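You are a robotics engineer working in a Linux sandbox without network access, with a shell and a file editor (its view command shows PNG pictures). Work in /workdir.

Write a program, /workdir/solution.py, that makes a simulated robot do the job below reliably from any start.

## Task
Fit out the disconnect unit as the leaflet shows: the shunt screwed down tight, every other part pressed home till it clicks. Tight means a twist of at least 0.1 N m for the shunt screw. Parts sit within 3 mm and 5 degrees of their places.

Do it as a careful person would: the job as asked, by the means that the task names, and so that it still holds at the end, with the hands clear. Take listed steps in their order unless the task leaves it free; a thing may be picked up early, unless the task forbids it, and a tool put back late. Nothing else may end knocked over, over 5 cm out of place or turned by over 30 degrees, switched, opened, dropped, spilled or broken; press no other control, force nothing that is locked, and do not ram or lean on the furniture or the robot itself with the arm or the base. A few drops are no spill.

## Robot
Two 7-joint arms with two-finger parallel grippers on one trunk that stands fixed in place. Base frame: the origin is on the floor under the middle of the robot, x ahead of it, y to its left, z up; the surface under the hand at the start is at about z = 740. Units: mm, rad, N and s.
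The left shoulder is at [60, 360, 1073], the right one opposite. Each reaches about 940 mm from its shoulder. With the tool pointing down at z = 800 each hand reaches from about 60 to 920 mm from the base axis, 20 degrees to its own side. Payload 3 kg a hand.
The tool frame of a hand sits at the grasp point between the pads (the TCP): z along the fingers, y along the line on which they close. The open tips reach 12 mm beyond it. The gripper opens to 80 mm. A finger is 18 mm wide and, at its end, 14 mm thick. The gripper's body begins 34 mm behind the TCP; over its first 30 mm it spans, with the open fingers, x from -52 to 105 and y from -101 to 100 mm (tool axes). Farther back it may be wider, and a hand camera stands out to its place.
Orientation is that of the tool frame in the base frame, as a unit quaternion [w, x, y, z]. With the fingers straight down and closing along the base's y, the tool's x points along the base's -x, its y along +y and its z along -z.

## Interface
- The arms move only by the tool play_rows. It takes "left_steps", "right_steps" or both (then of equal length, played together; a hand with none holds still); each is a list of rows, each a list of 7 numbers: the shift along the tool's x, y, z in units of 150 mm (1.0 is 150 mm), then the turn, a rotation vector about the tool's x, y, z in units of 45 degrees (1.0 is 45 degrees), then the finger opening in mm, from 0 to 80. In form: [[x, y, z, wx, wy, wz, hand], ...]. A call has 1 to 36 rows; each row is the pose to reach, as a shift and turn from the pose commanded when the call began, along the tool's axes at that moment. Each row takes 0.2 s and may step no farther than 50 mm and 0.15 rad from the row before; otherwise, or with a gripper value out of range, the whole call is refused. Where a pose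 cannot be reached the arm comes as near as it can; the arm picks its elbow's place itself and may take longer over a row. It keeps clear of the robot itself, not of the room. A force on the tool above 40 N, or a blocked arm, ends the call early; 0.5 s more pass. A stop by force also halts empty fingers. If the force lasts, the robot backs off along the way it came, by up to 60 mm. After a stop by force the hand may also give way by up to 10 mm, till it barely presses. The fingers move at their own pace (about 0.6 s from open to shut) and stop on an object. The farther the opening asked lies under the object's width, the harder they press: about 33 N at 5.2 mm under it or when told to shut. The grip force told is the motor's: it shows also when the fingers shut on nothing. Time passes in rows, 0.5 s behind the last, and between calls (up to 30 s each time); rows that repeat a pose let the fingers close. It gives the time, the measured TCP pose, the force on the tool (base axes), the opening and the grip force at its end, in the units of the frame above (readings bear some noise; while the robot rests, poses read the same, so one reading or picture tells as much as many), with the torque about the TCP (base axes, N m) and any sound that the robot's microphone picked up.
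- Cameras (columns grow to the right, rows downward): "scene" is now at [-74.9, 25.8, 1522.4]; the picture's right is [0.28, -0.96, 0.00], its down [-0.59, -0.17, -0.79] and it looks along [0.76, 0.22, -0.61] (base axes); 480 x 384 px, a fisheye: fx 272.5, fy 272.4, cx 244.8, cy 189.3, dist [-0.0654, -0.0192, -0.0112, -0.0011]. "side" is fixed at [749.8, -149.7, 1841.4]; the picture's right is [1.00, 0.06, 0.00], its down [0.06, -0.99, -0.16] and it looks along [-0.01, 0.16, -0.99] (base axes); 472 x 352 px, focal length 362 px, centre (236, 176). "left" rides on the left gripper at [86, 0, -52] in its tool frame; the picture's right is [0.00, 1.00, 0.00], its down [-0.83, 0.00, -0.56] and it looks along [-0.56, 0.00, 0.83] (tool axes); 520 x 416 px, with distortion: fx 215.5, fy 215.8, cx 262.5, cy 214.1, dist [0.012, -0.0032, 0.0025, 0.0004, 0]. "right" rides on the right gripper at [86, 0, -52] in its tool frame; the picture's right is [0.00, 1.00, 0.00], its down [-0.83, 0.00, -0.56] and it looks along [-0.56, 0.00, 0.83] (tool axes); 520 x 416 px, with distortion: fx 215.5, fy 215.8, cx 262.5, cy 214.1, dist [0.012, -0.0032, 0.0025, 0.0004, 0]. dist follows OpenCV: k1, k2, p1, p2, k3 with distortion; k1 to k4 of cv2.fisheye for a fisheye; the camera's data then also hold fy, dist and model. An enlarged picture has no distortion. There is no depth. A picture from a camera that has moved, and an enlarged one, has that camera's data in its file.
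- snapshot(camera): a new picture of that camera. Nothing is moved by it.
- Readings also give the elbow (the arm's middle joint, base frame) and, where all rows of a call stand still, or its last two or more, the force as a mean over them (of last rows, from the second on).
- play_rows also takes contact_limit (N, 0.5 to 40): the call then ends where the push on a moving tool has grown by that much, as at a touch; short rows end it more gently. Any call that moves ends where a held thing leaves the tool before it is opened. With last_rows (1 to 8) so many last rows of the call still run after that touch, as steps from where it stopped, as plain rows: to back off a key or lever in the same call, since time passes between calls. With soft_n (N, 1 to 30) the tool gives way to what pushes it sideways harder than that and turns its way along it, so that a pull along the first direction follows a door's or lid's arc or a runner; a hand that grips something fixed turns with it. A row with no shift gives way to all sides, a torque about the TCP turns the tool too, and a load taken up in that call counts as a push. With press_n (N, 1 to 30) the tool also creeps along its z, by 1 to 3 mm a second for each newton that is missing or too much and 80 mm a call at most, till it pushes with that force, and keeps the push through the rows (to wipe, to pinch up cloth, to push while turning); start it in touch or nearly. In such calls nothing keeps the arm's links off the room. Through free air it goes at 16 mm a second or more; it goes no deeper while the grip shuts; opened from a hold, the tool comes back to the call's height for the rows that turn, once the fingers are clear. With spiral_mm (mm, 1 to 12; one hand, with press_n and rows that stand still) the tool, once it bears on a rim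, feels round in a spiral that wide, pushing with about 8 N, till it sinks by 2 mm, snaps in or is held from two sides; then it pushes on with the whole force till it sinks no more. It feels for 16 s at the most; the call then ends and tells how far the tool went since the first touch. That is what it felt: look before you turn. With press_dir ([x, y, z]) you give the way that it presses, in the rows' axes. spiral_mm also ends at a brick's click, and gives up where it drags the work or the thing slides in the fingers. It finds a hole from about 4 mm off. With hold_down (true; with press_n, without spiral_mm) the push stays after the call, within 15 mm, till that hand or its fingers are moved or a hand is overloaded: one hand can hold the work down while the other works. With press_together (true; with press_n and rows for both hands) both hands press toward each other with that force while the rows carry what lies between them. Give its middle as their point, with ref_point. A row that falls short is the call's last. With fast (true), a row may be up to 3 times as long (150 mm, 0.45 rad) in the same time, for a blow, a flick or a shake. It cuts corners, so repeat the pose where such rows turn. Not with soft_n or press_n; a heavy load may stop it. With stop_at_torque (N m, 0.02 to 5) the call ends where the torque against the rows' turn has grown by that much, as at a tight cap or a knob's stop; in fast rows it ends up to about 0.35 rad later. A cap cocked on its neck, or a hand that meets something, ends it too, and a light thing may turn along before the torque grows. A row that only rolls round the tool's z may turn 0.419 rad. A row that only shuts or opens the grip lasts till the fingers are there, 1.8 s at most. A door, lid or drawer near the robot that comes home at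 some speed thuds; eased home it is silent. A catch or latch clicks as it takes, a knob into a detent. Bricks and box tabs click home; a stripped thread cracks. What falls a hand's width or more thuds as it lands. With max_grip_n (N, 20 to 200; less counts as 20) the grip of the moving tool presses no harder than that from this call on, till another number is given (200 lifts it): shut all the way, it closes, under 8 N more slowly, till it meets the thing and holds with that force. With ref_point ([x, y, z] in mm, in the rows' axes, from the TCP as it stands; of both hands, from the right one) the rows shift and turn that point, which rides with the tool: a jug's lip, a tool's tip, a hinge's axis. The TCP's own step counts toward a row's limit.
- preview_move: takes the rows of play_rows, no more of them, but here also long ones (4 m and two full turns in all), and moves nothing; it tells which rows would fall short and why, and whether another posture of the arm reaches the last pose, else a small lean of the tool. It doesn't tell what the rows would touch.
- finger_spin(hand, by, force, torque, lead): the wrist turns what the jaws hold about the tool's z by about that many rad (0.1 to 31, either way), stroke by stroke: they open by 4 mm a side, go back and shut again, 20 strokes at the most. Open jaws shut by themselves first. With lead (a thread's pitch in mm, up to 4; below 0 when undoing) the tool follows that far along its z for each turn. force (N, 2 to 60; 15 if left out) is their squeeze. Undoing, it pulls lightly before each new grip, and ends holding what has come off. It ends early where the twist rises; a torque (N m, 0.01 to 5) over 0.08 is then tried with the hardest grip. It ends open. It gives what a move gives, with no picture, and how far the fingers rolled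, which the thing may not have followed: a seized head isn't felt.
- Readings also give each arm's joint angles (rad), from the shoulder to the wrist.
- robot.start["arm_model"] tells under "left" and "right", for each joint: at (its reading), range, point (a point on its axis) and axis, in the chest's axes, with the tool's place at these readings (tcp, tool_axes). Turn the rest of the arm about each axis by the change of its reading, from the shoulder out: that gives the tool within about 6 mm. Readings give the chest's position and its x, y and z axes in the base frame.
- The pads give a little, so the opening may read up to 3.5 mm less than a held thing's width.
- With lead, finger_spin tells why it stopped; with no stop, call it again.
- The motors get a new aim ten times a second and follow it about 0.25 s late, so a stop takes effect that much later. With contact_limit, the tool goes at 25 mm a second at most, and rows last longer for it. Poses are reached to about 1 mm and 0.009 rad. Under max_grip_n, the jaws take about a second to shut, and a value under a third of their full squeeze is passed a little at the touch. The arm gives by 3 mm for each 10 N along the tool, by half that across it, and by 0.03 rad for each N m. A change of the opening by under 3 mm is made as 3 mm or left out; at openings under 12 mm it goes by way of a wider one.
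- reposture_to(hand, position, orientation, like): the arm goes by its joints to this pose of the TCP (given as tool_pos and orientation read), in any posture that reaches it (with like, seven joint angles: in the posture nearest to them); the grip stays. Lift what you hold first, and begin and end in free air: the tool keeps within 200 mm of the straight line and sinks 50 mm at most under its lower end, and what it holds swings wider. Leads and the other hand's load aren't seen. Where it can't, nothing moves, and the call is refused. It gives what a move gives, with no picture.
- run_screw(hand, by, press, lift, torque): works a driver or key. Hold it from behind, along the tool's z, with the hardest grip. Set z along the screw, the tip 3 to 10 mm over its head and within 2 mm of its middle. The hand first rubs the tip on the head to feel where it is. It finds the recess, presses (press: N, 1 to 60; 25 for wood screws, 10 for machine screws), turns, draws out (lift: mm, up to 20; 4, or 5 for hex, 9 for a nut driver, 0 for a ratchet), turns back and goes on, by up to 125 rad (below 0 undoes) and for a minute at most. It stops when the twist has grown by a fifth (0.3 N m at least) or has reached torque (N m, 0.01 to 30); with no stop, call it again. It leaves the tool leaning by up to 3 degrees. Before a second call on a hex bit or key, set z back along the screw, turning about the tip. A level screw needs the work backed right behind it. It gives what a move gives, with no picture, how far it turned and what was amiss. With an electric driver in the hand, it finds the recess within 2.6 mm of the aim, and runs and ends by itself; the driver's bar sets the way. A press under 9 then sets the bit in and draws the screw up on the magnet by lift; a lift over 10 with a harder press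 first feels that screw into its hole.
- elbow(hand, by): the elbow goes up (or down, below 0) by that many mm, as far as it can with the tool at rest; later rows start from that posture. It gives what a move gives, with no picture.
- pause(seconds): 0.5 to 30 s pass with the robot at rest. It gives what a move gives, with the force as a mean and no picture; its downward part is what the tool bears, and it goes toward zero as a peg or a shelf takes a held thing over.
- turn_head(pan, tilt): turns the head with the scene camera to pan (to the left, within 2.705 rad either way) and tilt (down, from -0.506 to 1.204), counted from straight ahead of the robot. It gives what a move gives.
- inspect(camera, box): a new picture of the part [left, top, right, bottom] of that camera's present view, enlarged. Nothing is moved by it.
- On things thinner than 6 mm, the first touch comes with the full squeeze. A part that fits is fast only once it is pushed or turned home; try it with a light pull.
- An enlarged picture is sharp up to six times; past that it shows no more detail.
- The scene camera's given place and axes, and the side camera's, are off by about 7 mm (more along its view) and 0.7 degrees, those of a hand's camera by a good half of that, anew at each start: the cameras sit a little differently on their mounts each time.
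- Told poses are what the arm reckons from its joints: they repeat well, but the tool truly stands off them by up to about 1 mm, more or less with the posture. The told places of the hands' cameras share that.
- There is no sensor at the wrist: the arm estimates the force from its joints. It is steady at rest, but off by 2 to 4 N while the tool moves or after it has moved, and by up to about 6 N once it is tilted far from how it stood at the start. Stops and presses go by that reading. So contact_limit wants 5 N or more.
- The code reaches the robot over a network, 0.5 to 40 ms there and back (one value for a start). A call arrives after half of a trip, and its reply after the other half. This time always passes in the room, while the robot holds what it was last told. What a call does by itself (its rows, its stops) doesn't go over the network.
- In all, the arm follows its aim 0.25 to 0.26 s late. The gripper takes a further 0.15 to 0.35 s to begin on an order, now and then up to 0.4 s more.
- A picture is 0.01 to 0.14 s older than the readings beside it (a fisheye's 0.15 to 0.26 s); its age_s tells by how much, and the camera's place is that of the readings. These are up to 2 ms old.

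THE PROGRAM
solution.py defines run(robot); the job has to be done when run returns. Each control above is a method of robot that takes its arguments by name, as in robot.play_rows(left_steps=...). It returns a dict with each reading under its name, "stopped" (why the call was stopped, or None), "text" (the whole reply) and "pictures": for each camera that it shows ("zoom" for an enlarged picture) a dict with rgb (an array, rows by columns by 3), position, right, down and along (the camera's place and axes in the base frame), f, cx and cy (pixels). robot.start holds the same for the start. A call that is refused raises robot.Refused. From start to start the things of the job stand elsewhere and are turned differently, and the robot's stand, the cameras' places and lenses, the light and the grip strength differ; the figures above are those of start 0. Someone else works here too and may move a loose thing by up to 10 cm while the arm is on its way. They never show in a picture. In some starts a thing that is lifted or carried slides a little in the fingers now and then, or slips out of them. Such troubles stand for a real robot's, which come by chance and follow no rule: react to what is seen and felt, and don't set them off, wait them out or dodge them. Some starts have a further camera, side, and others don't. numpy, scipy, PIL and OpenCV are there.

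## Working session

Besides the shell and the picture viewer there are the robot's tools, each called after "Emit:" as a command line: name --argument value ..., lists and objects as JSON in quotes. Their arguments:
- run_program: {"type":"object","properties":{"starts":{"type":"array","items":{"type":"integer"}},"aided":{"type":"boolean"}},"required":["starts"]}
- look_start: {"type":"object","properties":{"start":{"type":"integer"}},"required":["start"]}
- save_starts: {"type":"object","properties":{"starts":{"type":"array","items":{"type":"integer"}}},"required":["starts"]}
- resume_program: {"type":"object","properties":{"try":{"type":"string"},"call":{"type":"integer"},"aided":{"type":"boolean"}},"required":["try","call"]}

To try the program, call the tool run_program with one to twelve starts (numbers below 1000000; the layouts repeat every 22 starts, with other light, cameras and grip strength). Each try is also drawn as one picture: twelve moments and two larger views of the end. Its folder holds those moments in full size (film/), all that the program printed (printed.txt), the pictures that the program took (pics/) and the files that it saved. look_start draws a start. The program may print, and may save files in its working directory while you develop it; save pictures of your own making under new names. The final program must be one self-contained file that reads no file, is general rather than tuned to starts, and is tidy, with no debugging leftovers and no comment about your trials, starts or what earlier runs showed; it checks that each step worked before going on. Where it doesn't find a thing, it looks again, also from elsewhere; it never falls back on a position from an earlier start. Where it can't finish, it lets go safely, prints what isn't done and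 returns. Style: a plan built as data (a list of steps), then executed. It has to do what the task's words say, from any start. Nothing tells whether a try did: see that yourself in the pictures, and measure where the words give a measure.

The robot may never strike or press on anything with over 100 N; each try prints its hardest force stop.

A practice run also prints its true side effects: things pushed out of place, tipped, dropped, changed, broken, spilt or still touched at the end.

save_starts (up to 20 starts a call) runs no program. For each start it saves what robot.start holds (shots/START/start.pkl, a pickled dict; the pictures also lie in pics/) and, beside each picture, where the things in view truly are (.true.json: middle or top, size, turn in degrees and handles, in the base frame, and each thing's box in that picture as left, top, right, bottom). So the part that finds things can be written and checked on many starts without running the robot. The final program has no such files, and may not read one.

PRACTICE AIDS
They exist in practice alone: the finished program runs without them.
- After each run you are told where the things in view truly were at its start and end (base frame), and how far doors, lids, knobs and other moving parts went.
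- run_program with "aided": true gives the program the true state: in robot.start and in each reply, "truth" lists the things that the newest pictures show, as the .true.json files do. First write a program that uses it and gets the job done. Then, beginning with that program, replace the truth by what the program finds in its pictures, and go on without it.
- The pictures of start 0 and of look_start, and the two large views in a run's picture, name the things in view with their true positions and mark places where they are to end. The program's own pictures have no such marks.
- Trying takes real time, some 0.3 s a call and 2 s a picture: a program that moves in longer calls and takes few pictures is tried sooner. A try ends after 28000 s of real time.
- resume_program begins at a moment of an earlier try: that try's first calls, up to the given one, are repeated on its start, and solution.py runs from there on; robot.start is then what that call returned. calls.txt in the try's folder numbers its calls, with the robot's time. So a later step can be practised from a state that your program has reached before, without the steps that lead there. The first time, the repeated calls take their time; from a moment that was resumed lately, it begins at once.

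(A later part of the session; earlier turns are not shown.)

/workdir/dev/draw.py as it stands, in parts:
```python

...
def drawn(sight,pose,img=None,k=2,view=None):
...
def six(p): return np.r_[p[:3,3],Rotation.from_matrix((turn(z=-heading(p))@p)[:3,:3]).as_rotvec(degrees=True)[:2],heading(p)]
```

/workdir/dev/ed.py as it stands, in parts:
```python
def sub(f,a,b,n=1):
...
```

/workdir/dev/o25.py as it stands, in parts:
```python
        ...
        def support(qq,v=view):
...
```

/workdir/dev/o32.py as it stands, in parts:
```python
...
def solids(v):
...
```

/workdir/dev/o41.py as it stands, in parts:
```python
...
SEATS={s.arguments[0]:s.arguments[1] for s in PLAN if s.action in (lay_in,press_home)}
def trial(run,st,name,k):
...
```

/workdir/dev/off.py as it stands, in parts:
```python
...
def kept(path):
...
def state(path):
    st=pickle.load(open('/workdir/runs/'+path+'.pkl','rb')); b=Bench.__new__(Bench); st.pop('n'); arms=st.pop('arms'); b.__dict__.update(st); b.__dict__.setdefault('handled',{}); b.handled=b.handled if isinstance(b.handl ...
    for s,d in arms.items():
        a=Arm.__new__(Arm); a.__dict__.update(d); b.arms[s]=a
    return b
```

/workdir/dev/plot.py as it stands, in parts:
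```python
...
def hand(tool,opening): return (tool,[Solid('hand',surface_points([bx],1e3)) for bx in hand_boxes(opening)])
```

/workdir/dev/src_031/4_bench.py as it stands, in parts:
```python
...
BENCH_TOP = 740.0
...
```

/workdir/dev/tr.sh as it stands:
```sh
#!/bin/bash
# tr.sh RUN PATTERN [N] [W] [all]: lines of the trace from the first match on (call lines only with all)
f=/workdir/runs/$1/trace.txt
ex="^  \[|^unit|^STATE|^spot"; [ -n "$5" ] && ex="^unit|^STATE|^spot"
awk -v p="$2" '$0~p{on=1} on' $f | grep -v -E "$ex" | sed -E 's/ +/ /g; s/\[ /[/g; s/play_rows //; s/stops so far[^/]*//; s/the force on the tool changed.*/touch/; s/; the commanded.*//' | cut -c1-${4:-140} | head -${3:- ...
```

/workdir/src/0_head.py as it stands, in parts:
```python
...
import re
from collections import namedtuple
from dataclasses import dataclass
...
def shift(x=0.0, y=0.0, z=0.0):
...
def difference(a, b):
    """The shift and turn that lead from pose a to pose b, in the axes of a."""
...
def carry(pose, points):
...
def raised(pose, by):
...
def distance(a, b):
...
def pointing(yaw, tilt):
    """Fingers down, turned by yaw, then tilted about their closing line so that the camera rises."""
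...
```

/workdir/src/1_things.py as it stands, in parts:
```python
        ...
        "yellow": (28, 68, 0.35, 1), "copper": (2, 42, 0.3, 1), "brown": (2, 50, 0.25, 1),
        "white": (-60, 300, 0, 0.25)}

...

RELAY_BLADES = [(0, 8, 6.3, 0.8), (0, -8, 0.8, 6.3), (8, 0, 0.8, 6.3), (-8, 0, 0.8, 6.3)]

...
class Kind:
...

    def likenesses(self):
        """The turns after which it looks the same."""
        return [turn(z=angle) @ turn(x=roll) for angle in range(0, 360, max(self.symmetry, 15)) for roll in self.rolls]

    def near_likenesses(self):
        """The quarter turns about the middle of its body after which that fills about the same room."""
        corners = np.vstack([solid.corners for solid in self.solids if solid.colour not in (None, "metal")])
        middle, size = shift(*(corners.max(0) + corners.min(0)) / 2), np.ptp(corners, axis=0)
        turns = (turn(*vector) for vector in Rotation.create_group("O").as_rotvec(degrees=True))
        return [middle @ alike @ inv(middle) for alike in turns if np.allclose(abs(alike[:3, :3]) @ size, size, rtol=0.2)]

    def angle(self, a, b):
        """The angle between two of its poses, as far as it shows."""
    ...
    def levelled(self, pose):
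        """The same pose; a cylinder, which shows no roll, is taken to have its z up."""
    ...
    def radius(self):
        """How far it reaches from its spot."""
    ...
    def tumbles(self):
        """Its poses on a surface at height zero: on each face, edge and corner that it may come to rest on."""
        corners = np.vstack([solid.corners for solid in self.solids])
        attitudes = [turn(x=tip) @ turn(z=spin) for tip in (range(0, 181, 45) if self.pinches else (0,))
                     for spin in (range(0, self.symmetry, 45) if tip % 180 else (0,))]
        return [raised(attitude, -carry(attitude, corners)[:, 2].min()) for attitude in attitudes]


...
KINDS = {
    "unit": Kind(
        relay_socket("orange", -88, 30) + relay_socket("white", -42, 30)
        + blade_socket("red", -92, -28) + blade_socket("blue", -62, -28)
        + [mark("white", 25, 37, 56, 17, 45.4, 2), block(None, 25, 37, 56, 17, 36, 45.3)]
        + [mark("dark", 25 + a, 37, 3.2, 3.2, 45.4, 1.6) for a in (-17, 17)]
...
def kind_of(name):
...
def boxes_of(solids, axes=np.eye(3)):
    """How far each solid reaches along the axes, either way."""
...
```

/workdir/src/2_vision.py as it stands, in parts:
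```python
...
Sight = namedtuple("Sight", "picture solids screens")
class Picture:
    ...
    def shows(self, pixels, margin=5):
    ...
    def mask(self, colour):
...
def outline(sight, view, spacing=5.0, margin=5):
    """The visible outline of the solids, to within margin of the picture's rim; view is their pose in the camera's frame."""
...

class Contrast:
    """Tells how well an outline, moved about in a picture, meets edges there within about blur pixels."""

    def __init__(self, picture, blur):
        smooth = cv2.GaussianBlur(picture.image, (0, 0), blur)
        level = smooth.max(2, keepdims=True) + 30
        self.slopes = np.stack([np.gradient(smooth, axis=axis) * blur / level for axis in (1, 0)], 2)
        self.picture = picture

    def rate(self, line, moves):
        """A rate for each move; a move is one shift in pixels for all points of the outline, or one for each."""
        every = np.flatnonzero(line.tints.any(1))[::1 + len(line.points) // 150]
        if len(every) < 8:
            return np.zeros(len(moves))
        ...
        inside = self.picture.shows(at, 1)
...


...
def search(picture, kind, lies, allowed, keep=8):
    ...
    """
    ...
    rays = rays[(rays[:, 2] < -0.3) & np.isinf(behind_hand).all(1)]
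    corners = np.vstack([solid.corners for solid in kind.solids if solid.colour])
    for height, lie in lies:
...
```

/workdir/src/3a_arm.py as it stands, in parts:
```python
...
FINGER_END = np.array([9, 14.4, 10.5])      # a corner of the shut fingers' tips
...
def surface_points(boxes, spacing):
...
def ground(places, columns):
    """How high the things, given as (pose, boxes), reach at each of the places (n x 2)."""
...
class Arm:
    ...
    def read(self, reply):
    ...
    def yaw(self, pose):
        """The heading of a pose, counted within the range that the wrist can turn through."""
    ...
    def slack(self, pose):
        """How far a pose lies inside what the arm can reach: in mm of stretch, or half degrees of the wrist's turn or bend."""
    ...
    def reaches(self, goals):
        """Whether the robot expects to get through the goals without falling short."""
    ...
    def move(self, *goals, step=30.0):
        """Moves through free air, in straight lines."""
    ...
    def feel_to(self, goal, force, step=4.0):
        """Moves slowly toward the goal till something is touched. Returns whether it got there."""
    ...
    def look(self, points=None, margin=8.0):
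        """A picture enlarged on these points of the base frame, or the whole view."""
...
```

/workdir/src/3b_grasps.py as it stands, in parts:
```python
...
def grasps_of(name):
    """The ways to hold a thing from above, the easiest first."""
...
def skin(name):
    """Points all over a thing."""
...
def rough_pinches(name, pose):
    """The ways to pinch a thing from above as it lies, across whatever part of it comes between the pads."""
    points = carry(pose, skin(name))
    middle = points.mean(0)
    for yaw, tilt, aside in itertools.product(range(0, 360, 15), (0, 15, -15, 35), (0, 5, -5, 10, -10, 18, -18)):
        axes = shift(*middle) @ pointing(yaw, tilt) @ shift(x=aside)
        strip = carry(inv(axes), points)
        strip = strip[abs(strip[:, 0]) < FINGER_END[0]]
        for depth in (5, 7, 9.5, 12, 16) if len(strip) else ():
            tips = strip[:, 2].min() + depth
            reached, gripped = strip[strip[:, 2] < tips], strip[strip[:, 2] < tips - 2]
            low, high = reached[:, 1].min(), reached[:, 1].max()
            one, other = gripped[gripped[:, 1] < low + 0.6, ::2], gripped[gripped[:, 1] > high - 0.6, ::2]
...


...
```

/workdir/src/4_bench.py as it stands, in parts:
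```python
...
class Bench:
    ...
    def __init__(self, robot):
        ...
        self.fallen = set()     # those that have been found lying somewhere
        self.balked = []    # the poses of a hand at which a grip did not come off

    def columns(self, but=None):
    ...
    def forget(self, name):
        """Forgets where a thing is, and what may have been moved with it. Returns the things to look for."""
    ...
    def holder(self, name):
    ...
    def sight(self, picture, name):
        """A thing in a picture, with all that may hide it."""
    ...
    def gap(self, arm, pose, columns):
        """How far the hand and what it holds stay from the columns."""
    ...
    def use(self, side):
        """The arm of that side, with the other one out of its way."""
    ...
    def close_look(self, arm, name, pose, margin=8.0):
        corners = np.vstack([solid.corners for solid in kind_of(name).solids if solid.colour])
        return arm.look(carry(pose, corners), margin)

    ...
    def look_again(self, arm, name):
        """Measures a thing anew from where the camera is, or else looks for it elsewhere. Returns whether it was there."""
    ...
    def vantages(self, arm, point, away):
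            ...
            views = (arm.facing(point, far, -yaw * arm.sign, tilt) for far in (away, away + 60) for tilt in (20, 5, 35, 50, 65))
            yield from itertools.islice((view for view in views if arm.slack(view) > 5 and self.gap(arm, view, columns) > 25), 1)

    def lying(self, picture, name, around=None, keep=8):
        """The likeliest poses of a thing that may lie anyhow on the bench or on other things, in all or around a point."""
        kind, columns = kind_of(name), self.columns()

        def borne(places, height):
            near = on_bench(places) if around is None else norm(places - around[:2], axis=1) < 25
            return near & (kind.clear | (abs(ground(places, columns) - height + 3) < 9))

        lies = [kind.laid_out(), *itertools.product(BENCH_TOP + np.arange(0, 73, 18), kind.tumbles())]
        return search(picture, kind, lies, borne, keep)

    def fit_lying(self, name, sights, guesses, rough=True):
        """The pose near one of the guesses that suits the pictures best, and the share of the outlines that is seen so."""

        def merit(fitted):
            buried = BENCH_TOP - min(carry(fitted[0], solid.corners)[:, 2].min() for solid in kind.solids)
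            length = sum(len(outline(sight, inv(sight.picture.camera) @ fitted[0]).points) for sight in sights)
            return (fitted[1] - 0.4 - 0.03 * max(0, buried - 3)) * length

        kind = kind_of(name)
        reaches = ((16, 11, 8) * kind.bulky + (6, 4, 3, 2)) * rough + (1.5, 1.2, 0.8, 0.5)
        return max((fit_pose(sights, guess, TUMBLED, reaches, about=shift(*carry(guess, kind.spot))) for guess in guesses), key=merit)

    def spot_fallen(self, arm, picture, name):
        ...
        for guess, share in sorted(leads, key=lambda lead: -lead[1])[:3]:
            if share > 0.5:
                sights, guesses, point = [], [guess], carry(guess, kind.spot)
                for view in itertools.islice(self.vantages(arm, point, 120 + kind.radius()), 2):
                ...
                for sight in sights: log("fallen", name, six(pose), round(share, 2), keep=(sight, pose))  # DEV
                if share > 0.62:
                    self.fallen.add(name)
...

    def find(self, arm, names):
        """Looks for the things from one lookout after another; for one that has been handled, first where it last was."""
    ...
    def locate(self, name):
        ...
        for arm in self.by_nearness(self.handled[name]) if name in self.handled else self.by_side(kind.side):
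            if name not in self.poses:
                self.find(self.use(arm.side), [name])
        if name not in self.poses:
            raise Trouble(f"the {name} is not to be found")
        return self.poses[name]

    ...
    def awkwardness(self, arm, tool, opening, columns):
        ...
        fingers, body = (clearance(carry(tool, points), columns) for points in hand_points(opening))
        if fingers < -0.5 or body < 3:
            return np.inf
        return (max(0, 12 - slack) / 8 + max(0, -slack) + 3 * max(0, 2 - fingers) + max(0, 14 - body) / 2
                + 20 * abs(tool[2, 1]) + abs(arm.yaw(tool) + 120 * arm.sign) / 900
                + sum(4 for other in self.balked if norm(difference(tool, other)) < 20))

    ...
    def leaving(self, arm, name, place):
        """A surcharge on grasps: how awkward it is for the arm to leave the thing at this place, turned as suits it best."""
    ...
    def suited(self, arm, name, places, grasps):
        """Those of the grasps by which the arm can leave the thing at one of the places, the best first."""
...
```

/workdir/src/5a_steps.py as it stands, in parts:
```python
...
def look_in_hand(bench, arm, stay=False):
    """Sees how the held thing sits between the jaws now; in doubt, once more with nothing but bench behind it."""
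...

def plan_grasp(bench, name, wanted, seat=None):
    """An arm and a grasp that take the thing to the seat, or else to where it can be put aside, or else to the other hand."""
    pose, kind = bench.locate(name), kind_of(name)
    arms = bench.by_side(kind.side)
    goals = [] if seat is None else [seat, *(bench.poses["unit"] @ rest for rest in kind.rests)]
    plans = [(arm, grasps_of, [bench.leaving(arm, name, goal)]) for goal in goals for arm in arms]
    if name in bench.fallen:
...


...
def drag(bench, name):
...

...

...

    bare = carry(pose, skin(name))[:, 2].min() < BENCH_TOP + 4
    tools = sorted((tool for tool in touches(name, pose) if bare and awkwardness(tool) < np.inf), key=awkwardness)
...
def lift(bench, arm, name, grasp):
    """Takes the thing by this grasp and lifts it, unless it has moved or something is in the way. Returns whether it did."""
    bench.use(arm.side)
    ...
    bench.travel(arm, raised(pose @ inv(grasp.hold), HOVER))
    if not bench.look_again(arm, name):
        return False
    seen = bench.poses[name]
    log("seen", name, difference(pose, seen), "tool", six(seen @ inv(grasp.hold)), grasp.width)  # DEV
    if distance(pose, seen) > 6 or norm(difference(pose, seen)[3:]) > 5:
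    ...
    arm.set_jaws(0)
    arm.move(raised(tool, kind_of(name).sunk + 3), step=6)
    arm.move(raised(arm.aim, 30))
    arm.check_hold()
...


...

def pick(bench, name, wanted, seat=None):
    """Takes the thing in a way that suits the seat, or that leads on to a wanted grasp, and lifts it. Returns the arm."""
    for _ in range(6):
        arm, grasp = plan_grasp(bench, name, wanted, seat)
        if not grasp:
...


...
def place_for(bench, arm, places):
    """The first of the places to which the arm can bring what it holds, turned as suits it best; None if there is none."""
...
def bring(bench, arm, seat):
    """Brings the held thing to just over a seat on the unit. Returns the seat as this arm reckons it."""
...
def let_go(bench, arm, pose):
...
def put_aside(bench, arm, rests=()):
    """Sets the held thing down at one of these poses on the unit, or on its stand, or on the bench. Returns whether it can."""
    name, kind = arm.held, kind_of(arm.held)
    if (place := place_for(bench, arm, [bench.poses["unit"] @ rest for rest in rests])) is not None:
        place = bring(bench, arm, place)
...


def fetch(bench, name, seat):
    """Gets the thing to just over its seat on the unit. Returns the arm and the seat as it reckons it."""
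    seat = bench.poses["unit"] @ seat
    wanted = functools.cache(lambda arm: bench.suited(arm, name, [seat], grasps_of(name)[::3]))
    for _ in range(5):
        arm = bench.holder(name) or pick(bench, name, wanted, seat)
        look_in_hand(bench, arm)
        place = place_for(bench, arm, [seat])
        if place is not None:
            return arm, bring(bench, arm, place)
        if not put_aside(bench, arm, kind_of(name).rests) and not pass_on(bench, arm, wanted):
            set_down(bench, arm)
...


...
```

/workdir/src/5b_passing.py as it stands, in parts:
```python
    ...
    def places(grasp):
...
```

```bash
cd /workdir && dev/tr.sh 038_start208 "DROPPED resistor" 120 150 | grep -v -E "^(lead|joints|preview)" | head -40; echo; dev/tr.sh 038_start207 "DROPPED service" 60 150 all | grep -v -E "^(lead|joints|preview)" | head -30
```

```text
DROPPED resistor [723.07 -7.76 851.98 -0.07 0.06 -108.34]
TROUBLE 6 dropped for practice at ['press_home', 'fetch', 'look_in_hand'] call 404
== press the resistor home
fallen resistor [643.29 40.23 758.67 1.71 0.48 -11.05] 0.96 k187
fallen resistor [643.29 40.23 758.67 1.71 0.48 -11.05] 0.96 k188
measured resistor [0.83 0.04 0.91 -0.59 -4.02 0.03] 1.0 k189
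seen resistor [0.83 0.04 0.91 -0.59 -4.02 0.03] tool [642.72 40.02 776.49 -0.18 -167.45 168.97] 14
in hand resistor [0.06 -0.12 0.06 -0.08 -0.19 0.26] 0.98 k190
in hand resistor [0.05 -0.05 -0.01 -0.05 -0. 0.15] 0.92 k191
lowered [0.87 0.14 2.66] [-0.7 0.5 -0.2]
pressed resistor 12 {} [0.87 -0.86 0.96] [-1.5 -1.6 12.3] False
pressed resistor 24 {} [0.99 -0.83 0.77] [-1.5 0.2 24.9] False
pressed resistor 30 {} [1.07 -0.86 0.67] [1.1 2.1 28.9] False
pressed resistor 30 {'spiral_mm': 2.5} [-2.64 -0.67 0.07] [-0.4 1.5 7.1] False
TROUBLE 7 the resistor has not clicked home at ['press_home'] call 434
== put back what is held
in hand resistor [-0.4 -0.04 -0.67 -0. 1.67 0.07] 1.0 k193
lowered [0.15 -0.48 -0.05] [0.8 -0.1 0.2]
== press the resistor home
measured resistor [0.65 -0.48 0.9 -0.48 -1.95 0.26] 0.99 k194
seen resistor [0.65 -0.48 0.9 -0.48 -1.95 0.26] tool [642.67 39.66 777.37 -0.11 -165.5 169.19] 14
in hand resistor [-0.01 -0.14 1.63 -0.1 -1.98 0.23] 0.96 k195
in hand resistor [0.6 -0.11 0.81 -0.07 -0.59 0.16] 0.94 k196
in hand resistor [0.01 -0.03 0.2 -0.03 -0.44 0.06] 0.91 k197
lowered [-0.63 -0.1 4.17] [0.3 0.8 1.7]
pressed resistor 12 {} [-0.39 -0.81 2.39] [0.5 1.2 11.3] False
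pressed resistor 24 {} [-0.29 -0.96 1.78] [0.3 1. 22.5] False
pressed resistor 30 {} [-0.22 -0.93 1.78] [-2.4 1.1 32. ] False
pressed resistor 30 {'spiral_mm': 2.5} [0.59 -3.85 0.67] [2.3 3.3 5.7] False
TROUBLE 8 the resistor has not clicked home at ['press_home'] call 471
== press the resistor home
in hand resistor [-0.74 -0.03 -0.72 0.03 3.22 0.09] 0.94 k199
in hand resistor [0.06 -0.03 -0.07 0.05 0.15 0.06] 0.95 k200
lowered [-0.14 0.23 2.28] [-0.1 0.5 0. ]
pressed resistor 12 {} [0.09 0.19 1.78] [-0.9 0.3 11.8] False
pressed resistor 24 {} [0.28 0.15 0.78] [-2. 0.4 25.6] False
pressed resistor 30 {} [0.33 0.15 0.68] [-1.9 -0.2 30.7] False
pressed resistor 30 {'spiral_mm': 2.5} [2.17 -0.74 -0.12] [-3.4 3.9 6.6] False
TROUBLE 9 the resistor has not clicked home at ['press_home'] call 489
== put back what is held

DROPPED service plug [749.65 -192.58 880.79 -0.12 0.05 -38.7 ]
TROUBLE 17 dropped for practice at ['press_home', 'fetch', 'look_in_hand'] call 1240
 [1241] 6376.0 l p[716.9, 470.2, 1069.6] F[1.6, 0.5, -1.0] o19.0 g0.0 
 [1242] 6377.1 r p[750.2, -192.7, 906.2] F[-1.3, -1.7, -1.3] o0.0 g29.5 
== press the service plug home
 [1243] 6381.9 r p[759.4, -192.2, 925.4] F[-1.0, -2.9, -1.8] o80.0 g0.0 
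 [1251] 6435.7 r p[742.4, -328.9, 848.9] F[-1.4, -4.1, -2.1] o80.0 g0.1 
 [1253] 6444.9 r p[751.2, -313.1, 848.4] F[-0.5, -2.4, -1.5] o80.0 g0.1 
fallen service plug [752.8 -311.8 756.68 0.03 71.25 -74.88] 0.81 k363
fallen service plug [752.8 -311.8 756.68 0.03 71.25 -74.88] 0.81 k364
 [1255] 6467.6 r p[709.0, -302.3, 818.0] F[-0.1, -3.7, -1.2] o53.0 g0.1 
 [1256] 6470.0 r p[747.6, -295.2, 811.1] F[-0.9, -0.4, -2.0] o53.0 g0.0 
measured service plug [0.41 0.34 0.6 -0.02 1.39 0.16] 0.87 k365
seen service plug [0.41 0.34 0.6 -0.02 1.39 0.16] tool [748.61 -295.18 766.63 0.04 162.64 -74.81] 44
 [1258] 6471.0 r p[748.8, -295.0, 791.4] F[-0.8, -1.2, -2.0] o53.0 g0.0 
 [1259] 6472.6 r {'contact_limit': 10} p[749.3, -295.0, 782.5] F[-0.8, -1.4, -0.4] o53.0 g0.1 stopped in row 5 (right hand): touch
 [1260] 6473.5 r p[748.8, -295.0, 826.7] F[1.1, -2.1, -1.2] o53.0 g0.0 
 [1261] 6480.8 r p[748.1, -295.0, 811.0] F[-2.6, -1.1, -0.9] o53.0 g0.0 
measured service plug [-0.11 0.56 -0.5 0.01 0.07 -0.15] 0.89 k366
seen service plug [-0.11 0.56 -0.5 0.01 0.07 -0.15] tool [749.06 -294.55 766.6 0.01 162.71 -74.87] 44
 [1263] 6481.9 r p[748.2, -294.5, 791.2] F[0.6, -0.9, -2.2] o53.0 g0.1 
 [1264] 6483.4 r {'contact_limit': 10} p[749.2, -294.2, 781.9] F[-1.8, -1.4, -1.3] o53.0 g0.1 stopped in row 5 (right hand): touch
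 [1265] 6484.3 r p[748.5, -294.9, 826.6] F[-1.2, -2.1, -2.0] o53.0 g0.1 
 [1266] 6491.8 r p[748.5, -295.0, 811.2] F[-1.4, -2.1, -0.9] o53.0 g0.0 
measured service plug [0.09 1.14 0.16 0.12 0.02 0.04] 0.88 k367
seen service plug [0.09 1.14 0.16 0.12 0.02 0.04] tool [750.22 -294.43 766.57 0.03 162.73 -74.97] 44
 [1268] 6492.8 r p[749.7, -294.8, 791.4] F[0.1, -1.5, -1.6] o53.0 g0.0 
 [1269] 6494.4 r {'contact_limit': 10} p[750.4, -294.3, 782.0] F[-0.3, -0.1, 0.2] o52.8 g0.1 stopped in row 6 (right hand): touch
 [1270] 6495.4 r p[748.8, -295.6, 825.9] F[0.0, -1.4, -2.5] o53.0 g0.1 
 [1271] 6496.1 r p[751.0, -293.9, 827.5] F[-0.9, -2.5, -3.0] o53.0 g0.1 
```

```bash
cd /workdir && python3 dev/mont.py view/m.png 4 0.5 runs/038_start208/k021.jpg runs/038_start208/k023.jpg runs/038_start208/k187.jpg runs/038_start208/k188.jpg runs/038_start208/k190.jpg runs/038_start207/k363.jpg runs/038_start207/k364.jpg runs/038_start207/k365.jpg
```

```text
(no output)
```

View /workdir/view/m.png

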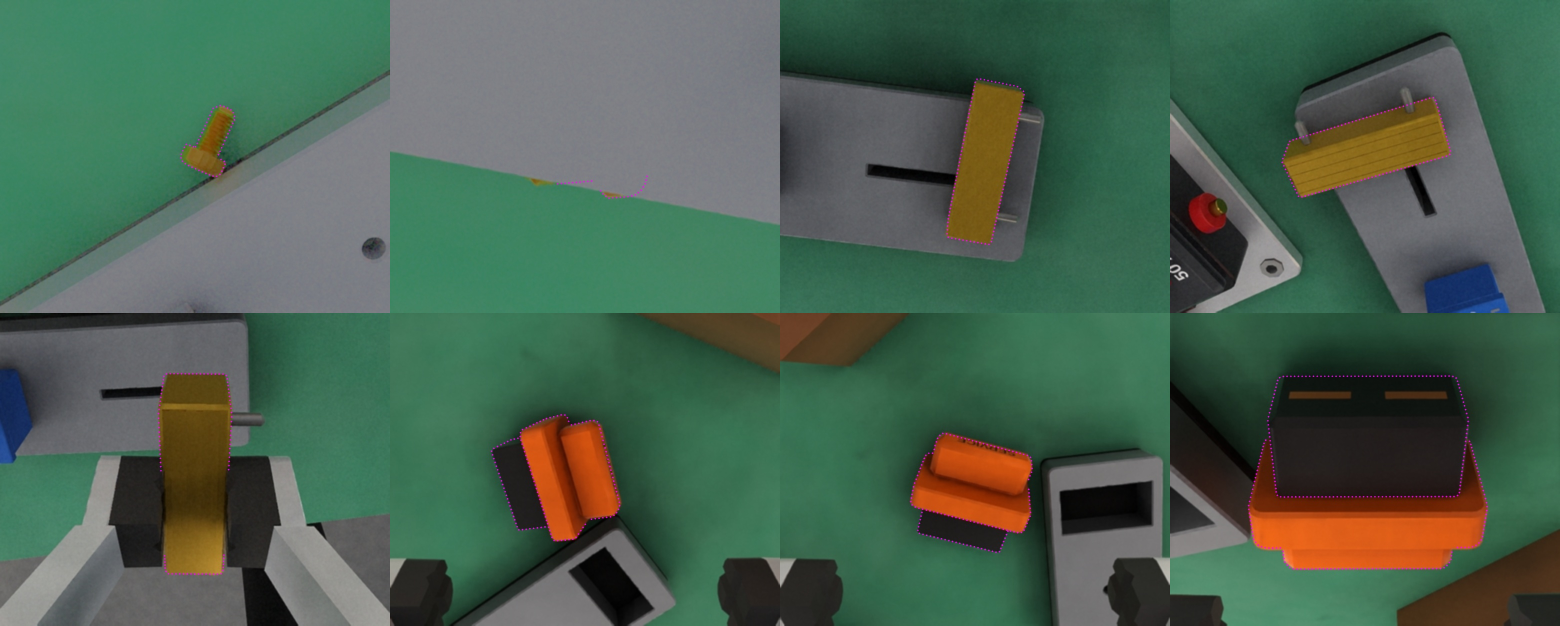

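```bash
cd /workdir && cp -r src dev/src_038 && cat dev/ed.py && python3 - <<'PY'
import sys; sys.path.insert(0,'dev')
from ed import sub
B='src/4_bench.py'; S='src/5a_steps.py'; G='src/3b_grasps.py'
# bounded search
sub('src/0_head.py','from collections import namedtuple','from collections import Counter, namedtuple')
sub(B,'''        self.balked = []    # the poses''','''        self.missed = Counter()     # how often each thing has been looked for in vain
        self.balked = []    # the poses''')
sub(B,'''            if name not in self.poses:
                self.find(self.use(arm.side), [name])
        if name not in self.poses:
''','''            if name not in self.poses and self.missed[name] < 2:
                self.find(self.use(arm.side), [name])
        if name not in self.poses:
            self.missed[name] += 1
''')
sub(B,'''            yield from itertools.islice((view for view in views if arm.slack(view) > 5 and self.gap(arm, view, columns) > 25), 1)
''','''            views = (view for view in views if arm.slack(view) > 5 and self.gap(arm, view, columns) > 25)
            yield from itertools.islice((view for view in views if arm.reaches([view])), 1)
''')
sub(B,'''            buried = BENCH_TOP - min(carry(fitted[0], solid.corners)[:, 2].min() for solid in kind.solids)
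''','''            corners = carry(fitted[0], np.vstack([solid.corners for solid in kind.solids]))
            trays = [tray for other, tray in self.stands.items() if other != name or distance(tray[0], fitted[0]) > 4]
            buried = (ground(corners[:, :2], self.columns()[:1] + trays) - corners[:, 2]).max()
''')
sub(B,'if share > 0.5:\n                sights','if share > 0.55:\n                sights')
sub(B,'if share > 0.62:','if share > 0.67:')
sub(B,'''        if fingers < -0.5 or body < 3:
            return np.inf
''','''        balks = sum(norm(difference(tool, other)) < 20 for other in self.balked)
        if fingers < -0.5 or body < 3 or balks > 1:
            return np.inf
''')
sub(B,'''                + 20 * abs(tool[2, 1]) + abs(arm.yaw(tool) + 120 * arm.sign) / 900
                + sum(4 for other in self.balked if norm(difference(tool, other)) < 20))''','''                + 20 * abs(tool[2, 1]) + abs(arm.yaw(tool) + 120 * arm.sign) / 900 + 4 * balks)''')
PY
grep -n "def skin" -A 34 src/3b_grasps.py | head -5
```

```text
def sub(f,a,b,n=1):
    s=open('/workdir/src/'+f).read(); assert s.count(a)>=1,(f,a); open('/workdir/src/'+f,'w').write(s.replace(a,b) if n==0 else s.replace(a,b,n))
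46:def skin(name):
47-    """Points all over a thing."""
48-    points = []
49-    for solid in kind_of(name).solids:
50-        if np.ptp(solid.corners, axis=0).all():Traceback (most recent call last):
  File "<stdin>", line 5, in <module>
  File "/workdir/dev/ed.py", line 2, in sub
    s=open('/workdir/src/'+f).read(); assert s.count(a)>=1,(f,a); open('/workdir/src/'+f,'w').write(s.replace(a,b) if n==0 else s.replace(a,b,n))
      ~~~~^^^^^^^^^^^^^^^^^^^
FileNotFoundError: [Errno 2] No such file or directory: '/workdir/src/src/0_head.py'
```

```bash
cd /workdir && python3 - <<'PY'
import sys; sys.path.insert(0,'dev')
from ed import sub
B='4_bench.py'; S='5a_steps.py'; G='3b_grasps.py'; T='1_things.py'
sub('0_head.py','from collections import namedtuple','from collections import Counter, namedtuple')
sub(B,'''        self.balked = []    # the poses''','''        self.missed = Counter()     # how often each thing has been looked for in vain
        self.balked = []    # the poses''')
sub(B,'''            if name not in self.poses:
                self.find(self.use(arm.side), [name])
        if name not in self.poses:
''','''            if name not in self.poses and self.missed[name] < 2:
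                self.find(self.use(arm.side), [name])
        if name not in self.poses:
            self.missed[name] += 1
''')
sub(B,'''            yield from itertools.islice((view for view in views if arm.slack(view) > 5 and self.gap(arm, view, columns) > 25), 1)
''','''            views = (view for view in views if arm.slack(view) > 5 and self.gap(arm, view, columns) > 25)
            yield from itertools.islice((view for view in views if arm.reaches([view])), 1)
''')
sub(B,'''        def merit(fitted):
            buried = BENCH_TOP - min(carry(fitted[0], solid.corners)[:, 2].min() for solid in kind.solids)
            length = sum(len(outline(sight, inv(sight.picture.camera) @ fitted[0]).points) for sight in sights)
            return (fitted[1] - 0.4 - 0.03 * max(0, buried - 3)) * length

        kind = kind_of(name)
''','''        kind, columns = kind_of(name), self.columns()

        def merit(fitted):
            pose, share = fitted
            corners, body = carry(pose, corners_of(kind.solids)), carry(pose, corners_of(kind.body()))
            under = np.minimum(ground(corners[:, :2], columns), max(BENCH_TOP, body[:, 2].min()))
            in_its_slot = name in self.stands and distance(self.stands[name][0], pose) < 4
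            buried = 0 if in_its_slot else (under - corners[:, 2]).max()
            length = sum(len(outline(sight, inv(sight.picture.camera) @ pose).points) for sight in sights)
            return (share - 0.4 - 0.03 * max(0, buried - 3)) * length

''')
sub(B,'''is seen so."""

        kind, columns''','''is seen so."""
        kind, columns''')
sub(B,'if share > 0.5:\n                sights','if share > 0.55:\n                sights')
sub(B,'if share > 0.62:','if share > 0.67:')
sub(B,'''        if fingers < -0.5 or body < 3:
            return np.inf
''','''        balks = sum(norm(difference(tool, other)) < 20 for other in self.balked)
        if fingers < -0.5 or body < 3 or balks > 1:
            return np.inf
''')
sub(B,'''                + 20 * abs(tool[2, 1]) + abs(arm.yaw(tool) + 120 * arm.sign) / 900
                + sum(4 for other in self.balked if norm(difference(tool, other)) < 20))''','''                + 20 * abs(tool[2, 1]) + abs(arm.yaw(tool) + 120 * arm.sign) / 900 + 4 * balks)''')
sub(B,'''        corners = np.vstack([solid.corners for solid in kind_of(name).solids if solid.colour])
        return arm.look(carry(pose, corners), margin)''','''        return arm.look(carry(pose, corners_of(solid for solid in kind_of(name).solids if solid.colour)), margin)''')
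# things
sub(T,'''RELAY_BLADES = [''','''def corners_of(solids):
    return np.vstack([solid.corners for solid in solids])


RELAY_BLADES = [''')
sub(T,'''    def likenesses(self):''','''    def body(self):
        """Its solids but for pins and blades."""
        return [solid for solid in self.solids if solid.colour != "metal" or solid.round]

    def likenesses(self):''')
sub(T,'''corners = np.vstack([solid.corners for solid in self.solids if solid.colour not in (None, "metal")])''','''corners = corners_of(solid for solid in self.body() if solid.colour)''')
sub(T,'''corners = np.vstack([solid.corners for solid in self.solids])
''','''corners = corners_of(self.solids)
''')
sub('2_vision.py','''corners = np.vstack([solid.corners for solid in kind.solids if solid.colour])''','''corners = corners_of(solid for solid in kind.solids if solid.colour)''')
# rough pinches
sub(G,'''def skin(name):
    """Points all over a thing."""
    points = []
    for solid in kind_of(name).solids:
        if np.ptp(solid.corners, axis=0).all():
            boxed, faces = surface_points(boxes_of([solid]), kind_of(name).radius() / 14), ConvexHull(solid.corners).equations
''','''def skin(solids):
    """Points all over the solids."""
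    points, spacing = [], norm(np.ptp(corners_of(solids), axis=0)) / 26
    for solid in solids:
        if np.ptp(solid.corners, axis=0).all():
            boxed, faces = surface_points(boxes_of([solid]), spacing), ConvexHull(solid.corners).equations
''')
sub(G,'''across whatever part of it comes between the pads."""
    points = carry(pose, skin(name))
    middle = points.mean(0)
''','''across whatever part of its body comes between the pads."""
    skins = [carry(pose, skin(solids)) for solids in (kind_of(name).solids, kind_of(name).body())]
''')
sub(G,'''        axes = shift(*middle) @ pointing(yaw, tilt) @ shift(x=aside)
        strip = carry(inv(axes), points)
        strip = strip[abs(strip[:, 0]) < FINGER_END[0]]
        for depth in (5, 7, 9.5, 12, 16) if len(strip) else ():
            tips = strip[:, 2].min() + depth
            reached, gripped = strip[strip[:, 2] < tips], strip[strip[:, 2] < tips - 2]
''','''        axes = shift(*skins[1].mean(0)) @ pointing(yaw, tilt) @ shift(x=aside)
        whole, body = (points[abs(points[:, 0]) < FINGER_END[0]] for points in (carry(inv(axes), each) for each in skins))
        for depth in (5, 7, 9.5, 12, 16) if len(whole) and len(body) else ():
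            tips = max(whole[:, 2].min(), body[:, 2].min()) + depth
            reached, gripped = whole[whole[:, 2] < tips], body[body[:, 2] < tips - 2]
''')
sub(S,'bare = carry(pose, skin(name))[:, 2].min() < BENCH_TOP + 4','bare = carry(pose, corners_of(kind.solids))[:, 2].min() < BENCH_TOP + 4')
# lift
sub(S,'''    if not bench.look_again(arm, name):
        return False
    seen = bench.poses[name]''','''    if not bench.look_again(arm, name):
        bench.balked.append(pose @ inv(grasp.hold))
        return False
    seen = bench.poses[name]''')
sub(S,'''    arm.move(raised(tool, kind_of(name).sunk + 3), step=6)
    arm.move(raised(arm.aim, 30))''','''    if not arm.feel_to(raised(tool, kind_of(name).sunk + 3), 12 if name in bench.fallen else 30, 5):
        let_go(bench, arm, arm.pose @ arm.hold)
        bench.forget(name)
        return False
    arm.move(raised(arm.aim, 30))''')
sub(S,'''"""Takes the thing by this grasp and lifts it, unless it has moved or something is in the way. Returns whether it did."""''','''"""Takes the thing by this grasp and lifts it, unless it has moved, is hemmed in or is caught. Returns whether it did."""''')
# places
sub(S,'''def plan_grasp(bench, name, wanted, seat=None):
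    """An arm and a grasp that take the thing to the seat, or else to where it can be put aside, or else to the other hand."""''','''def plan_grasp(bench, name, wanted, places):
    """An arm and a grasp that take the thing to the first of the places that it can, or else to the other hand."""''')
sub(S,'''    goals = [] if seat is None else [seat, *(bench.poses["unit"] @ rest for rest in kind.rests)]
    plans = [(arm, grasps_of, [bench.leaving(arm, name, goal)]) for goal in goals for arm in arms]''','''    plans = [(arm, grasps_of, [bench.leaving(arm, name, place)]) for place in places for arm in arms]''')
sub(S,'''def pick(bench, name, wanted, seat=None):
    """Takes the thing in a way that suits the seat, or that leads on to a wanted grasp, and lifts it. Returns the arm."""''','''def pick(bench, name, wanted, places=()):
    """Takes the thing in a way that suits one of the places, or that leads on to a wanted grasp. Returns the arm."""''')
sub(S,'plan_grasp(bench, name, wanted, seat)','plan_grasp(bench, name, wanted, places)')
sub(S,'''    """Sets the held thing down at one of these poses on the unit, or on its stand, or on the bench. Returns whether it can."""''','''    """Sets the held thing down at one of these rests, or on its stand, or on the bench. Returns whether it can."""''')
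sub(S,'''place_for(bench, arm, [bench.poses["unit"] @ rest for rest in rests])''','''place_for(bench, arm, rests)''')
sub(S,'''    seat = bench.poses["unit"] @ seat
    wanted = functools.cache(lambda arm: bench.suited(arm, name, [seat], grasps_of(name)[::3]))
    for _ in range(5):
        arm = bench.holder(name) or pick(bench, name, wanted, seat)
        look_in_hand(bench, arm)
        place = place_for(bench, arm, [seat])
        if place is not None:
            return arm, bring(bench, arm, place)
        if not put_aside(bench, arm, kind_of(name).rests) and''','''    places = [bench.poses["unit"] @ place for place in (seat, *kind_of(name).rests)]
    wanted = functools.cache(lambda arm: bench.suited(arm, name, places, grasps_of(name)[::3]))
    for _ in range(5):
        arm = bench.holder(name) or pick(bench, name, wanted, places)
        look_in_hand(bench, arm)
        place = place_for(bench, arm, places[:1])
        if place is not None:
            return arm, bring(bench, arm, place)
        if not put_aside(bench, arm, places[1:]) and''')
PY
sed -i "s/b.__dict__.setdefault('balked',\[\]);/b.__dict__.setdefault('balked',[]); b.__dict__.setdefault('missed',Counter());/" dev/h.py; ./build.sh draw h snap; cat dev/off.py; cat dev/o41.py
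```

```text
1894 solution.py
# offline helpers: loads the built source, fake arms, drawing
import sys,glob,pickle,time,json
sys.path.insert(0,'/workdir/dev')
from mont import mont
src=''.join(open(f).read() for f in sorted(glob.glob('/workdir/src/[0-9]*.py')))
exec(compile(src,'solution','exec'),globals())
exec(open('/workdir/dev/draw.py').read(),globals())
class FakeArm: pass
def oldpic(name,arm):
    p=pickle.load(open('/workdir/runs/006_start1/'+name+'.pkl','rb')); arm.opening=p['open']; arm.pose=shift(*p['tp']); arm.pose[:3,:3]=p['tR']
    return Picture(p,arm)
def startarm(s,side):
    class R: pass
    r=R(); r.start=pickle.load(open(f'/workdir/shots/{s}/start.pkl','rb')); return Arm(r,side)
def gathered(s):
    d=pickle.load(open(glob.glob(f'/workdir/runs/0[01][09]_start{s}/data.pkl')[0],'rb'))
    class R: pass
    r=R(); r.start=d['start']; arms={x:Arm(r,x) for x in ('right','left')}; pics={}
    for a in arms.values(): a.told_mount[:3,3]=86,0,-52
    for n,p in d.items():
        if n!='start':
            a=arms['right' if n.startswith('right') else 'left']; a.opening=p['open']; a.pose=camera_pose(p)@inv(a.told_mount); pics[n]=Picture(p,a); pics[n].raw=p['rgb'][:,:,::-1]
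    return arms,pics,d['start']
def kept(path):
    d=pickle.load(open('/workdir/runs/'+path+'.pkl','rb')); p=Picture.__new__(Picture); a=FakeArm(); a.mount=d['mount']
    p.image=d['image'].astype(np.float32); p.focal=d['focal']; p.centre=d['centre']; p.tool=d['tool']; p.opening=d['opening']; p.arm=a
    return p,d
def log(*a,**k): pass
class Refused(Exception): pass
def state(path):
    st=pickle.load(open('/workdir/runs/'+path+'.pkl','rb')); b=Bench.__new__(Bench); st.pop('n'); arms=st.pop('arms'); b.__dict__.update(st); b.__dict__.setdefault('handled',{}); b.handled=b.handled if isinstance(b.handled,dict) else {n:b.poses.get(n,np.eye(4)) for n in b.handled}; b.__dict__.setdefault('fallen',set()); b.__dict__.setdefault('balked',[]); b.arms={}
    for s,d in arms.items():
        a=Arm.__new__(Arm); a.__dict__.update(d); b.arms[s]=a
    return b
exec(open('/workdir/dev/off.py').read())
SEATS={s.arguments[0]:s.arguments[1] for s in PLAN if s.action in (lay_in,press_home)}
def trial(run,st,name,k):
    b=state(run+'/state_'+st); p,d=kept(run+'/'+k); pose=b.poses[name]=kind_of(name).levelled(d['pose']); b.fallen.add(name)
    for a in b.arms.values(): a.held=None
    seat=b.poses['unit']@SEATS[name]; t=time.time()
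    wanted=functools.cache(lambda arm: b.suited(arm,name,[seat],grasps_of(name)[::3]))
    arm,g=plan_grasp(b,name,wanted,seat)
    print(run,name,k,end=' ')
    if g: print(arm.side,'tool',six(pose@inv(g.hold)).round(),'grip',six(inv(g.hold)).round(),g.width,round(g.cost,1),round(time.time()-t),'s')
    else: print('none',round(time.time()-t),'s')
    t=time.time(); P=list(rough_pinches(name,pose))
    for a in b.arms.values():
        there=b.taking(a,name,pose); G=by_cost(x._replace(cost=x.cost+there(x)) for x in P)
        print('    rough',a.side,len(P),len(G),*[(six(pose@inv(x.hold)).round(),round(x.width,1),round(x.cost,1)) for x in G[:1]],round(time.time()-t),'s',next(b.free_places(a,name))[:2,3])
if __name__=='__main__':
  for c in (('037_start203','t2','screw 2','k018'),('037_start203','t5','resistor','k039'),('037_start203','t8','cartridge fuse','k054'),('037_start204','t7','blue fuse','k137'),('037_start205','t10','red fuse','k160'),('037_start208','t9','white relay','k170'),('037_start208','t13','blue fuse','k188'),('037_start208','t2','screw 2','k022')): trial(*c)
```

```bash
cd /workdir && sed -i "s/b.__dict__.setdefault('balked',\[\]);/b.__dict__.setdefault('balked',[]); b.__dict__.setdefault('missed',Counter());/" dev/off.py && python3 - <<'PY'
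s=open('dev/o41.py').read()
s=s.replace("seat=b.poses['unit']@SEATS[name];","b.balked=[]; places=[b.poses['unit']@x for x in (SEATS[name],*kind_of(name).rests)];").replace("name,[seat],","name,places,").replace("wanted,seat)","wanted,places)")
open('dev/o41.py','w').write(s)
PY
grep -n "fallen resistor" runs/038_start207/trace.txt | sed -n 7,8p; cat > dev/o43.py <<'PY'
exec(open('/workdir/dev/o41.py').read().split("if __name__")[0])
np.set_printoptions(precision=1,suppress=True)
b=state('038_start208/state_t6'); sights=[]
for k in('k187','k188'):
    p,d=kept('038_start208/'+k); sights.append(Sight(p,KINDS['resistor'].solids,d['screens']))
pose,share=b.fit_lying('resistor',sights,[d['pose']@a for a in KINDS['resistor'].near_likenesses()],rough=False); print(six(d['pose']),six(pose),share)
trial('038_start206','t14','white relay','k463')
import re
k=[l.split()[-1] for l in open('/workdir/runs/038_start207/trace.txt') if l.startswith('fallen resistor')][6]
trial('038_start207','t4','resistor',k)
trial('038_start208','t2','screw 2','k021')
trial('038_start207','t17','service plug','k363')
PY
python3 dev/o43.py
```

```text
398:fallen resistor [ 680.71 -507.13  748.26  -10.91 -125.46 -153.18] 0.89 k047
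399:fallen resistor [ 680.71 -507.13  748.26  -10.91 -125.46 -153.18] 0.89 k048
[643.3  40.2 758.7   1.7   0.5 -11. ] [643.4  39.8 772.4  -0.  179.3 168.9] 0.8361029952642313
038_start206 white relay k463 none 9 s
    rough left 1664 293 (array([ 792.,  157.,  769.,   -0.,  180., -135.]), np.float64(36.7), np.float64(2.1)) 7 s [680. 500.]
    rough right 1664 0 7 s [ 740. -560.]
038_start207 resistor k047 right tool [ 680. -505.  756.   -0.  164.  106.] grip [-0. -8.  2.  0. 70. 90.] 50 8.9 12 s
    rough left 1140 0 0 s [740. 500.]
    rough right 1140 913 (array([ 679., -500.,  754.,    0.,  180.,  120.]), np.float64(51.7), np.float64(1.7)) 5 s [ 680. -500.]
038_start208 screw 2 k021 none 66 s
    rough left 1557 0 1 s [740. 560.]
    rough right 1557 1 (array([ 659., -212.,  752.,    0.,  180.,   45.]), np.float64(17.1), np.float64(10.2)) 9 s [ 740. -500.]
038_start207 service plug k363 right tool [ 748. -294.  766.    0.  161.  -75.] grip [-15.   0. -14.   0.  90.  -0.] 44 17.0 6 s
    rough left 966 0 0 s [800. 280.]
    rough right 966 371 (array([ 754., -316.,  774.,    0.,  180.,  105.]), np.float64(56.0), np.float64(1.7)) 4 s [ 680. -440.]
```

```bash
cd /workdir && cat > dev/o43.py <<'PY'
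exec(open('/workdir/dev/o41.py').read().split("if __name__")[0])
np.set_printoptions(precision=1,suppress=True)
b=state('038_start208/state_t6'); sights=[]
for k in('k187','k188'):
    p,d=kept('038_start208/'+k); sights.append(Sight(p,KINDS['resistor'].solids,d['screens']))
ims=[]
for a in KINDS['resistor'].near_likenesses():
    pose,share=b.fit_lying('resistor',sights,[d['pose']@a],rough=False); L=sum(len(outline(s,inv(s.picture.camera)@pose).points) for s in sights)
    print(six(pose),pose[:3,2],round(share,2),L,round((share-.4)*L))
    if abs(pose[2,2])<.5 and len(ims)<8: ims+=[drawn(s,pose,k=1) for s in sights]
cv2.imwrite('view/m.png',cv2.resize(np.vstack([np.hstack(ims[:4]),np.hstack(ims[4:8])]),None,fx=.7,fy=.7))
PY
python3 dev/o43.py
```

```text
[643.4  39.8 772.4  -0.  179.3 168.9] [-0.  0. -1.] 0.84 271 118
[ 643.4   39.8  772.4    0.  -179.3  -11.1] [-0.  0. -1.] 0.84 271 118
[643.3  40.2 758.7  -1.7  -0.5 168.9] [ 0. -0.  1.] 0.96 223 125
[643.3  40.2 758.7   1.7   0.5 -11.1] [ 0. -0.  1.] 0.96 223 125
[644.7  47.1 766.2   6.7 128.1 175.3] [-0.2 -1.  -0.1] 0.68 265 73
[641.8  33.  765.8 -86.8   6.7  -2.6] [0.2 1.  0.1] 0.81 276 112
[641.8  33.  765.8  86.8  -6.7 177.4] [0.2 1.  0.1] 0.81 276 112
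[ 644.7   47.1  766.2   -6.7 -128.1   -4.7] [-0.2 -1.  -0.1] 0.68 265 73
```

View /workdir/view/m.png

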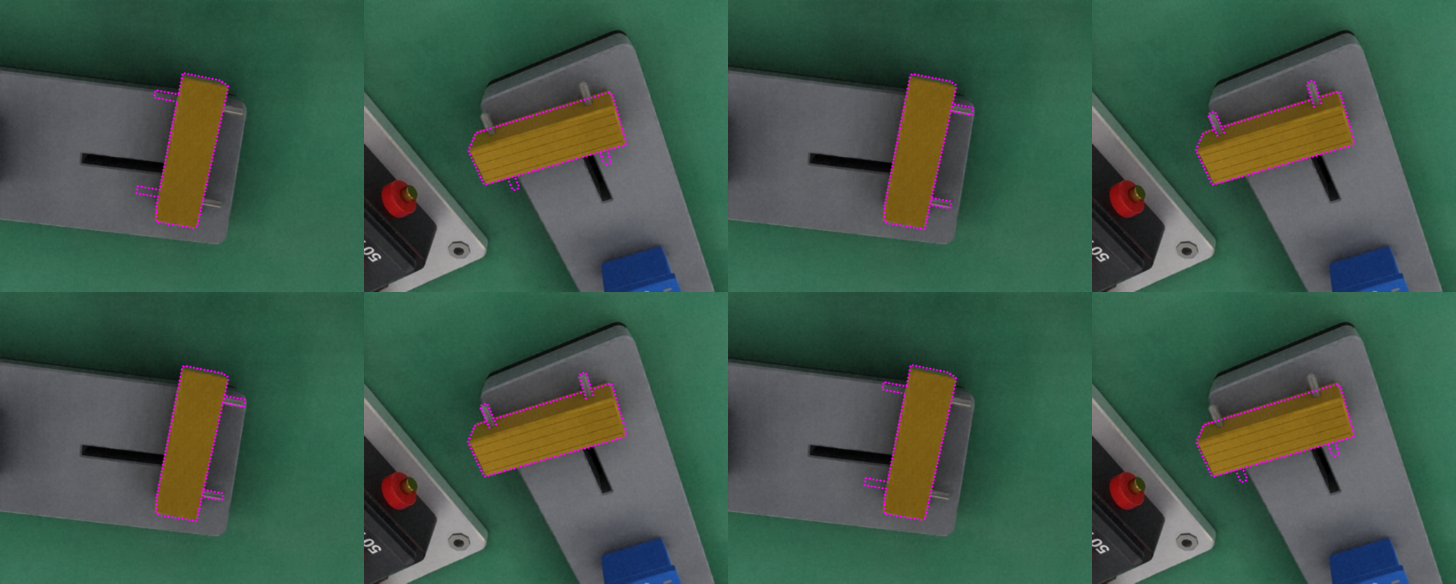

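```bash
cd /workdir && python3 - <<'PY'
import sys; sys.path.insert(0,'dev')
from ed import sub
sub('1_things.py','''"white": (-60, 300, 0, 0.25)}''','''"white": (-60, 300, 0, 0.25), "metal": (-60, 300, 0, 0.35)}''')
sub('2_vision.py','''class Contrast:''','''def support(sight, pose, share):
    """How much of the outline speaks for a pose: the given share of it, less where pins should be but colour shows."""
    line = outline(sight, inv(sight.picture.camera) @ pose)
    columns, rows = np.rint(line.pixels - 2 * line.normals)[~line.tints.any(1)].astype(int).T
    return share * len(line.points) - np.sum(~sight.picture.mask("metal")[rows, columns])


class Contrast:''')
sub('4_bench.py','''            length = sum(len(outline(sight, inv(sight.picture.camera) @ pose).points) for sight in sights)
            return (share - 0.4 - 0.03 * max(0, buried - 3)) * length
''','''            return sum(support(sight, pose, share - 0.4 - 0.03 * max(0, buried - 3)) for sight in sights)
''')
PY
cat > dev/o44.py <<'PY'
exec(open('/workdir/dev/off.py').read())
np.set_printoptions(precision=0,suppress=True)
ims=[];n=0
for run in sorted(glob.glob('/workdir/runs/03[78]_start*')):
    r=run.split('/')[-1]; st=None; pend=[]
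    for l in open(run+'/trace.txt'):
        if l.startswith('STATE t'): st=l.split()[1]
        m=re.match(r'fallen (.*?) \[(.*?)\] ([\d.]+) (k\d+)',l)
        if m and float(m.group(3))>.67 and m.group(1) in('resistor','white relay','orange relay','blue fuse','red fuse','cartridge fuse'):
            pend.append(m.group(4))
            if len(pend)==2:
                name=m.group(1); K=KINDS[name]; b=state(r+'/state_'+st); b.poses.pop(name,None); sights=[]
                for k in pend:
                    p,d=kept(r+'/'+k); sights.append(Sight(p,K.solids,d['screens']))
                pose,share=b.fit_lying(name,sights,[d['pose']@a for a in K.near_likenesses()],rough=False); n+=1
                if K.angle(K.levelled(pose),K.levelled(d['pose']))>20 and not name.startswith('cart'):
                    print(r,name,pend,six(d['pose']),six(pose),m.group(3),round(share,2))
                    ims.append(np.hstack([drawn(s,q,k=1) for q in(d['pose'],pose) for s in sights]))
                pend=[]
        elif not m: pend=[]
print(n)
cv2.imwrite('view/m.png',cv2.resize(np.vstack(ims[:8]),None,fx=.5,fy=.5))
PY
time python3 dev/o44.py
```

```text
038_start207 resistor ['k043', 'k044'] [ 680. -500.  755.   -0. -179.  121.] [ 674. -503.  749.  -51.  -93.  179.] 0.83 0.84
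038_start207 resistor ['k091', 'k092'] [ 680. -507.  753.  -77.   32.   58.] [ 679. -499.  745.    6.   -0.   18.] 0.75 0.81
038_start207 white relay ['k130', 'k131'] [ 768.    1.  802.   10. -112.   58.] [761.  -2. 787. -23. -18. 141.] 0.88 0.57
038_start207 orange relay ['k311', 'k312'] [ 711.  430.  766.    0. -179.  -49.] [711. 431. 744.  -1.  -0. 131.] 0.72 0.55
038_start208 resistor ['k187', 'k188'] [643.  40. 759.   2.   0. -11.] [642.  33. 766. -87.   7.  -3.] 0.96 0.81
102
real	1m29.146s
user	1m26.136s
sys	0m3.360s
```

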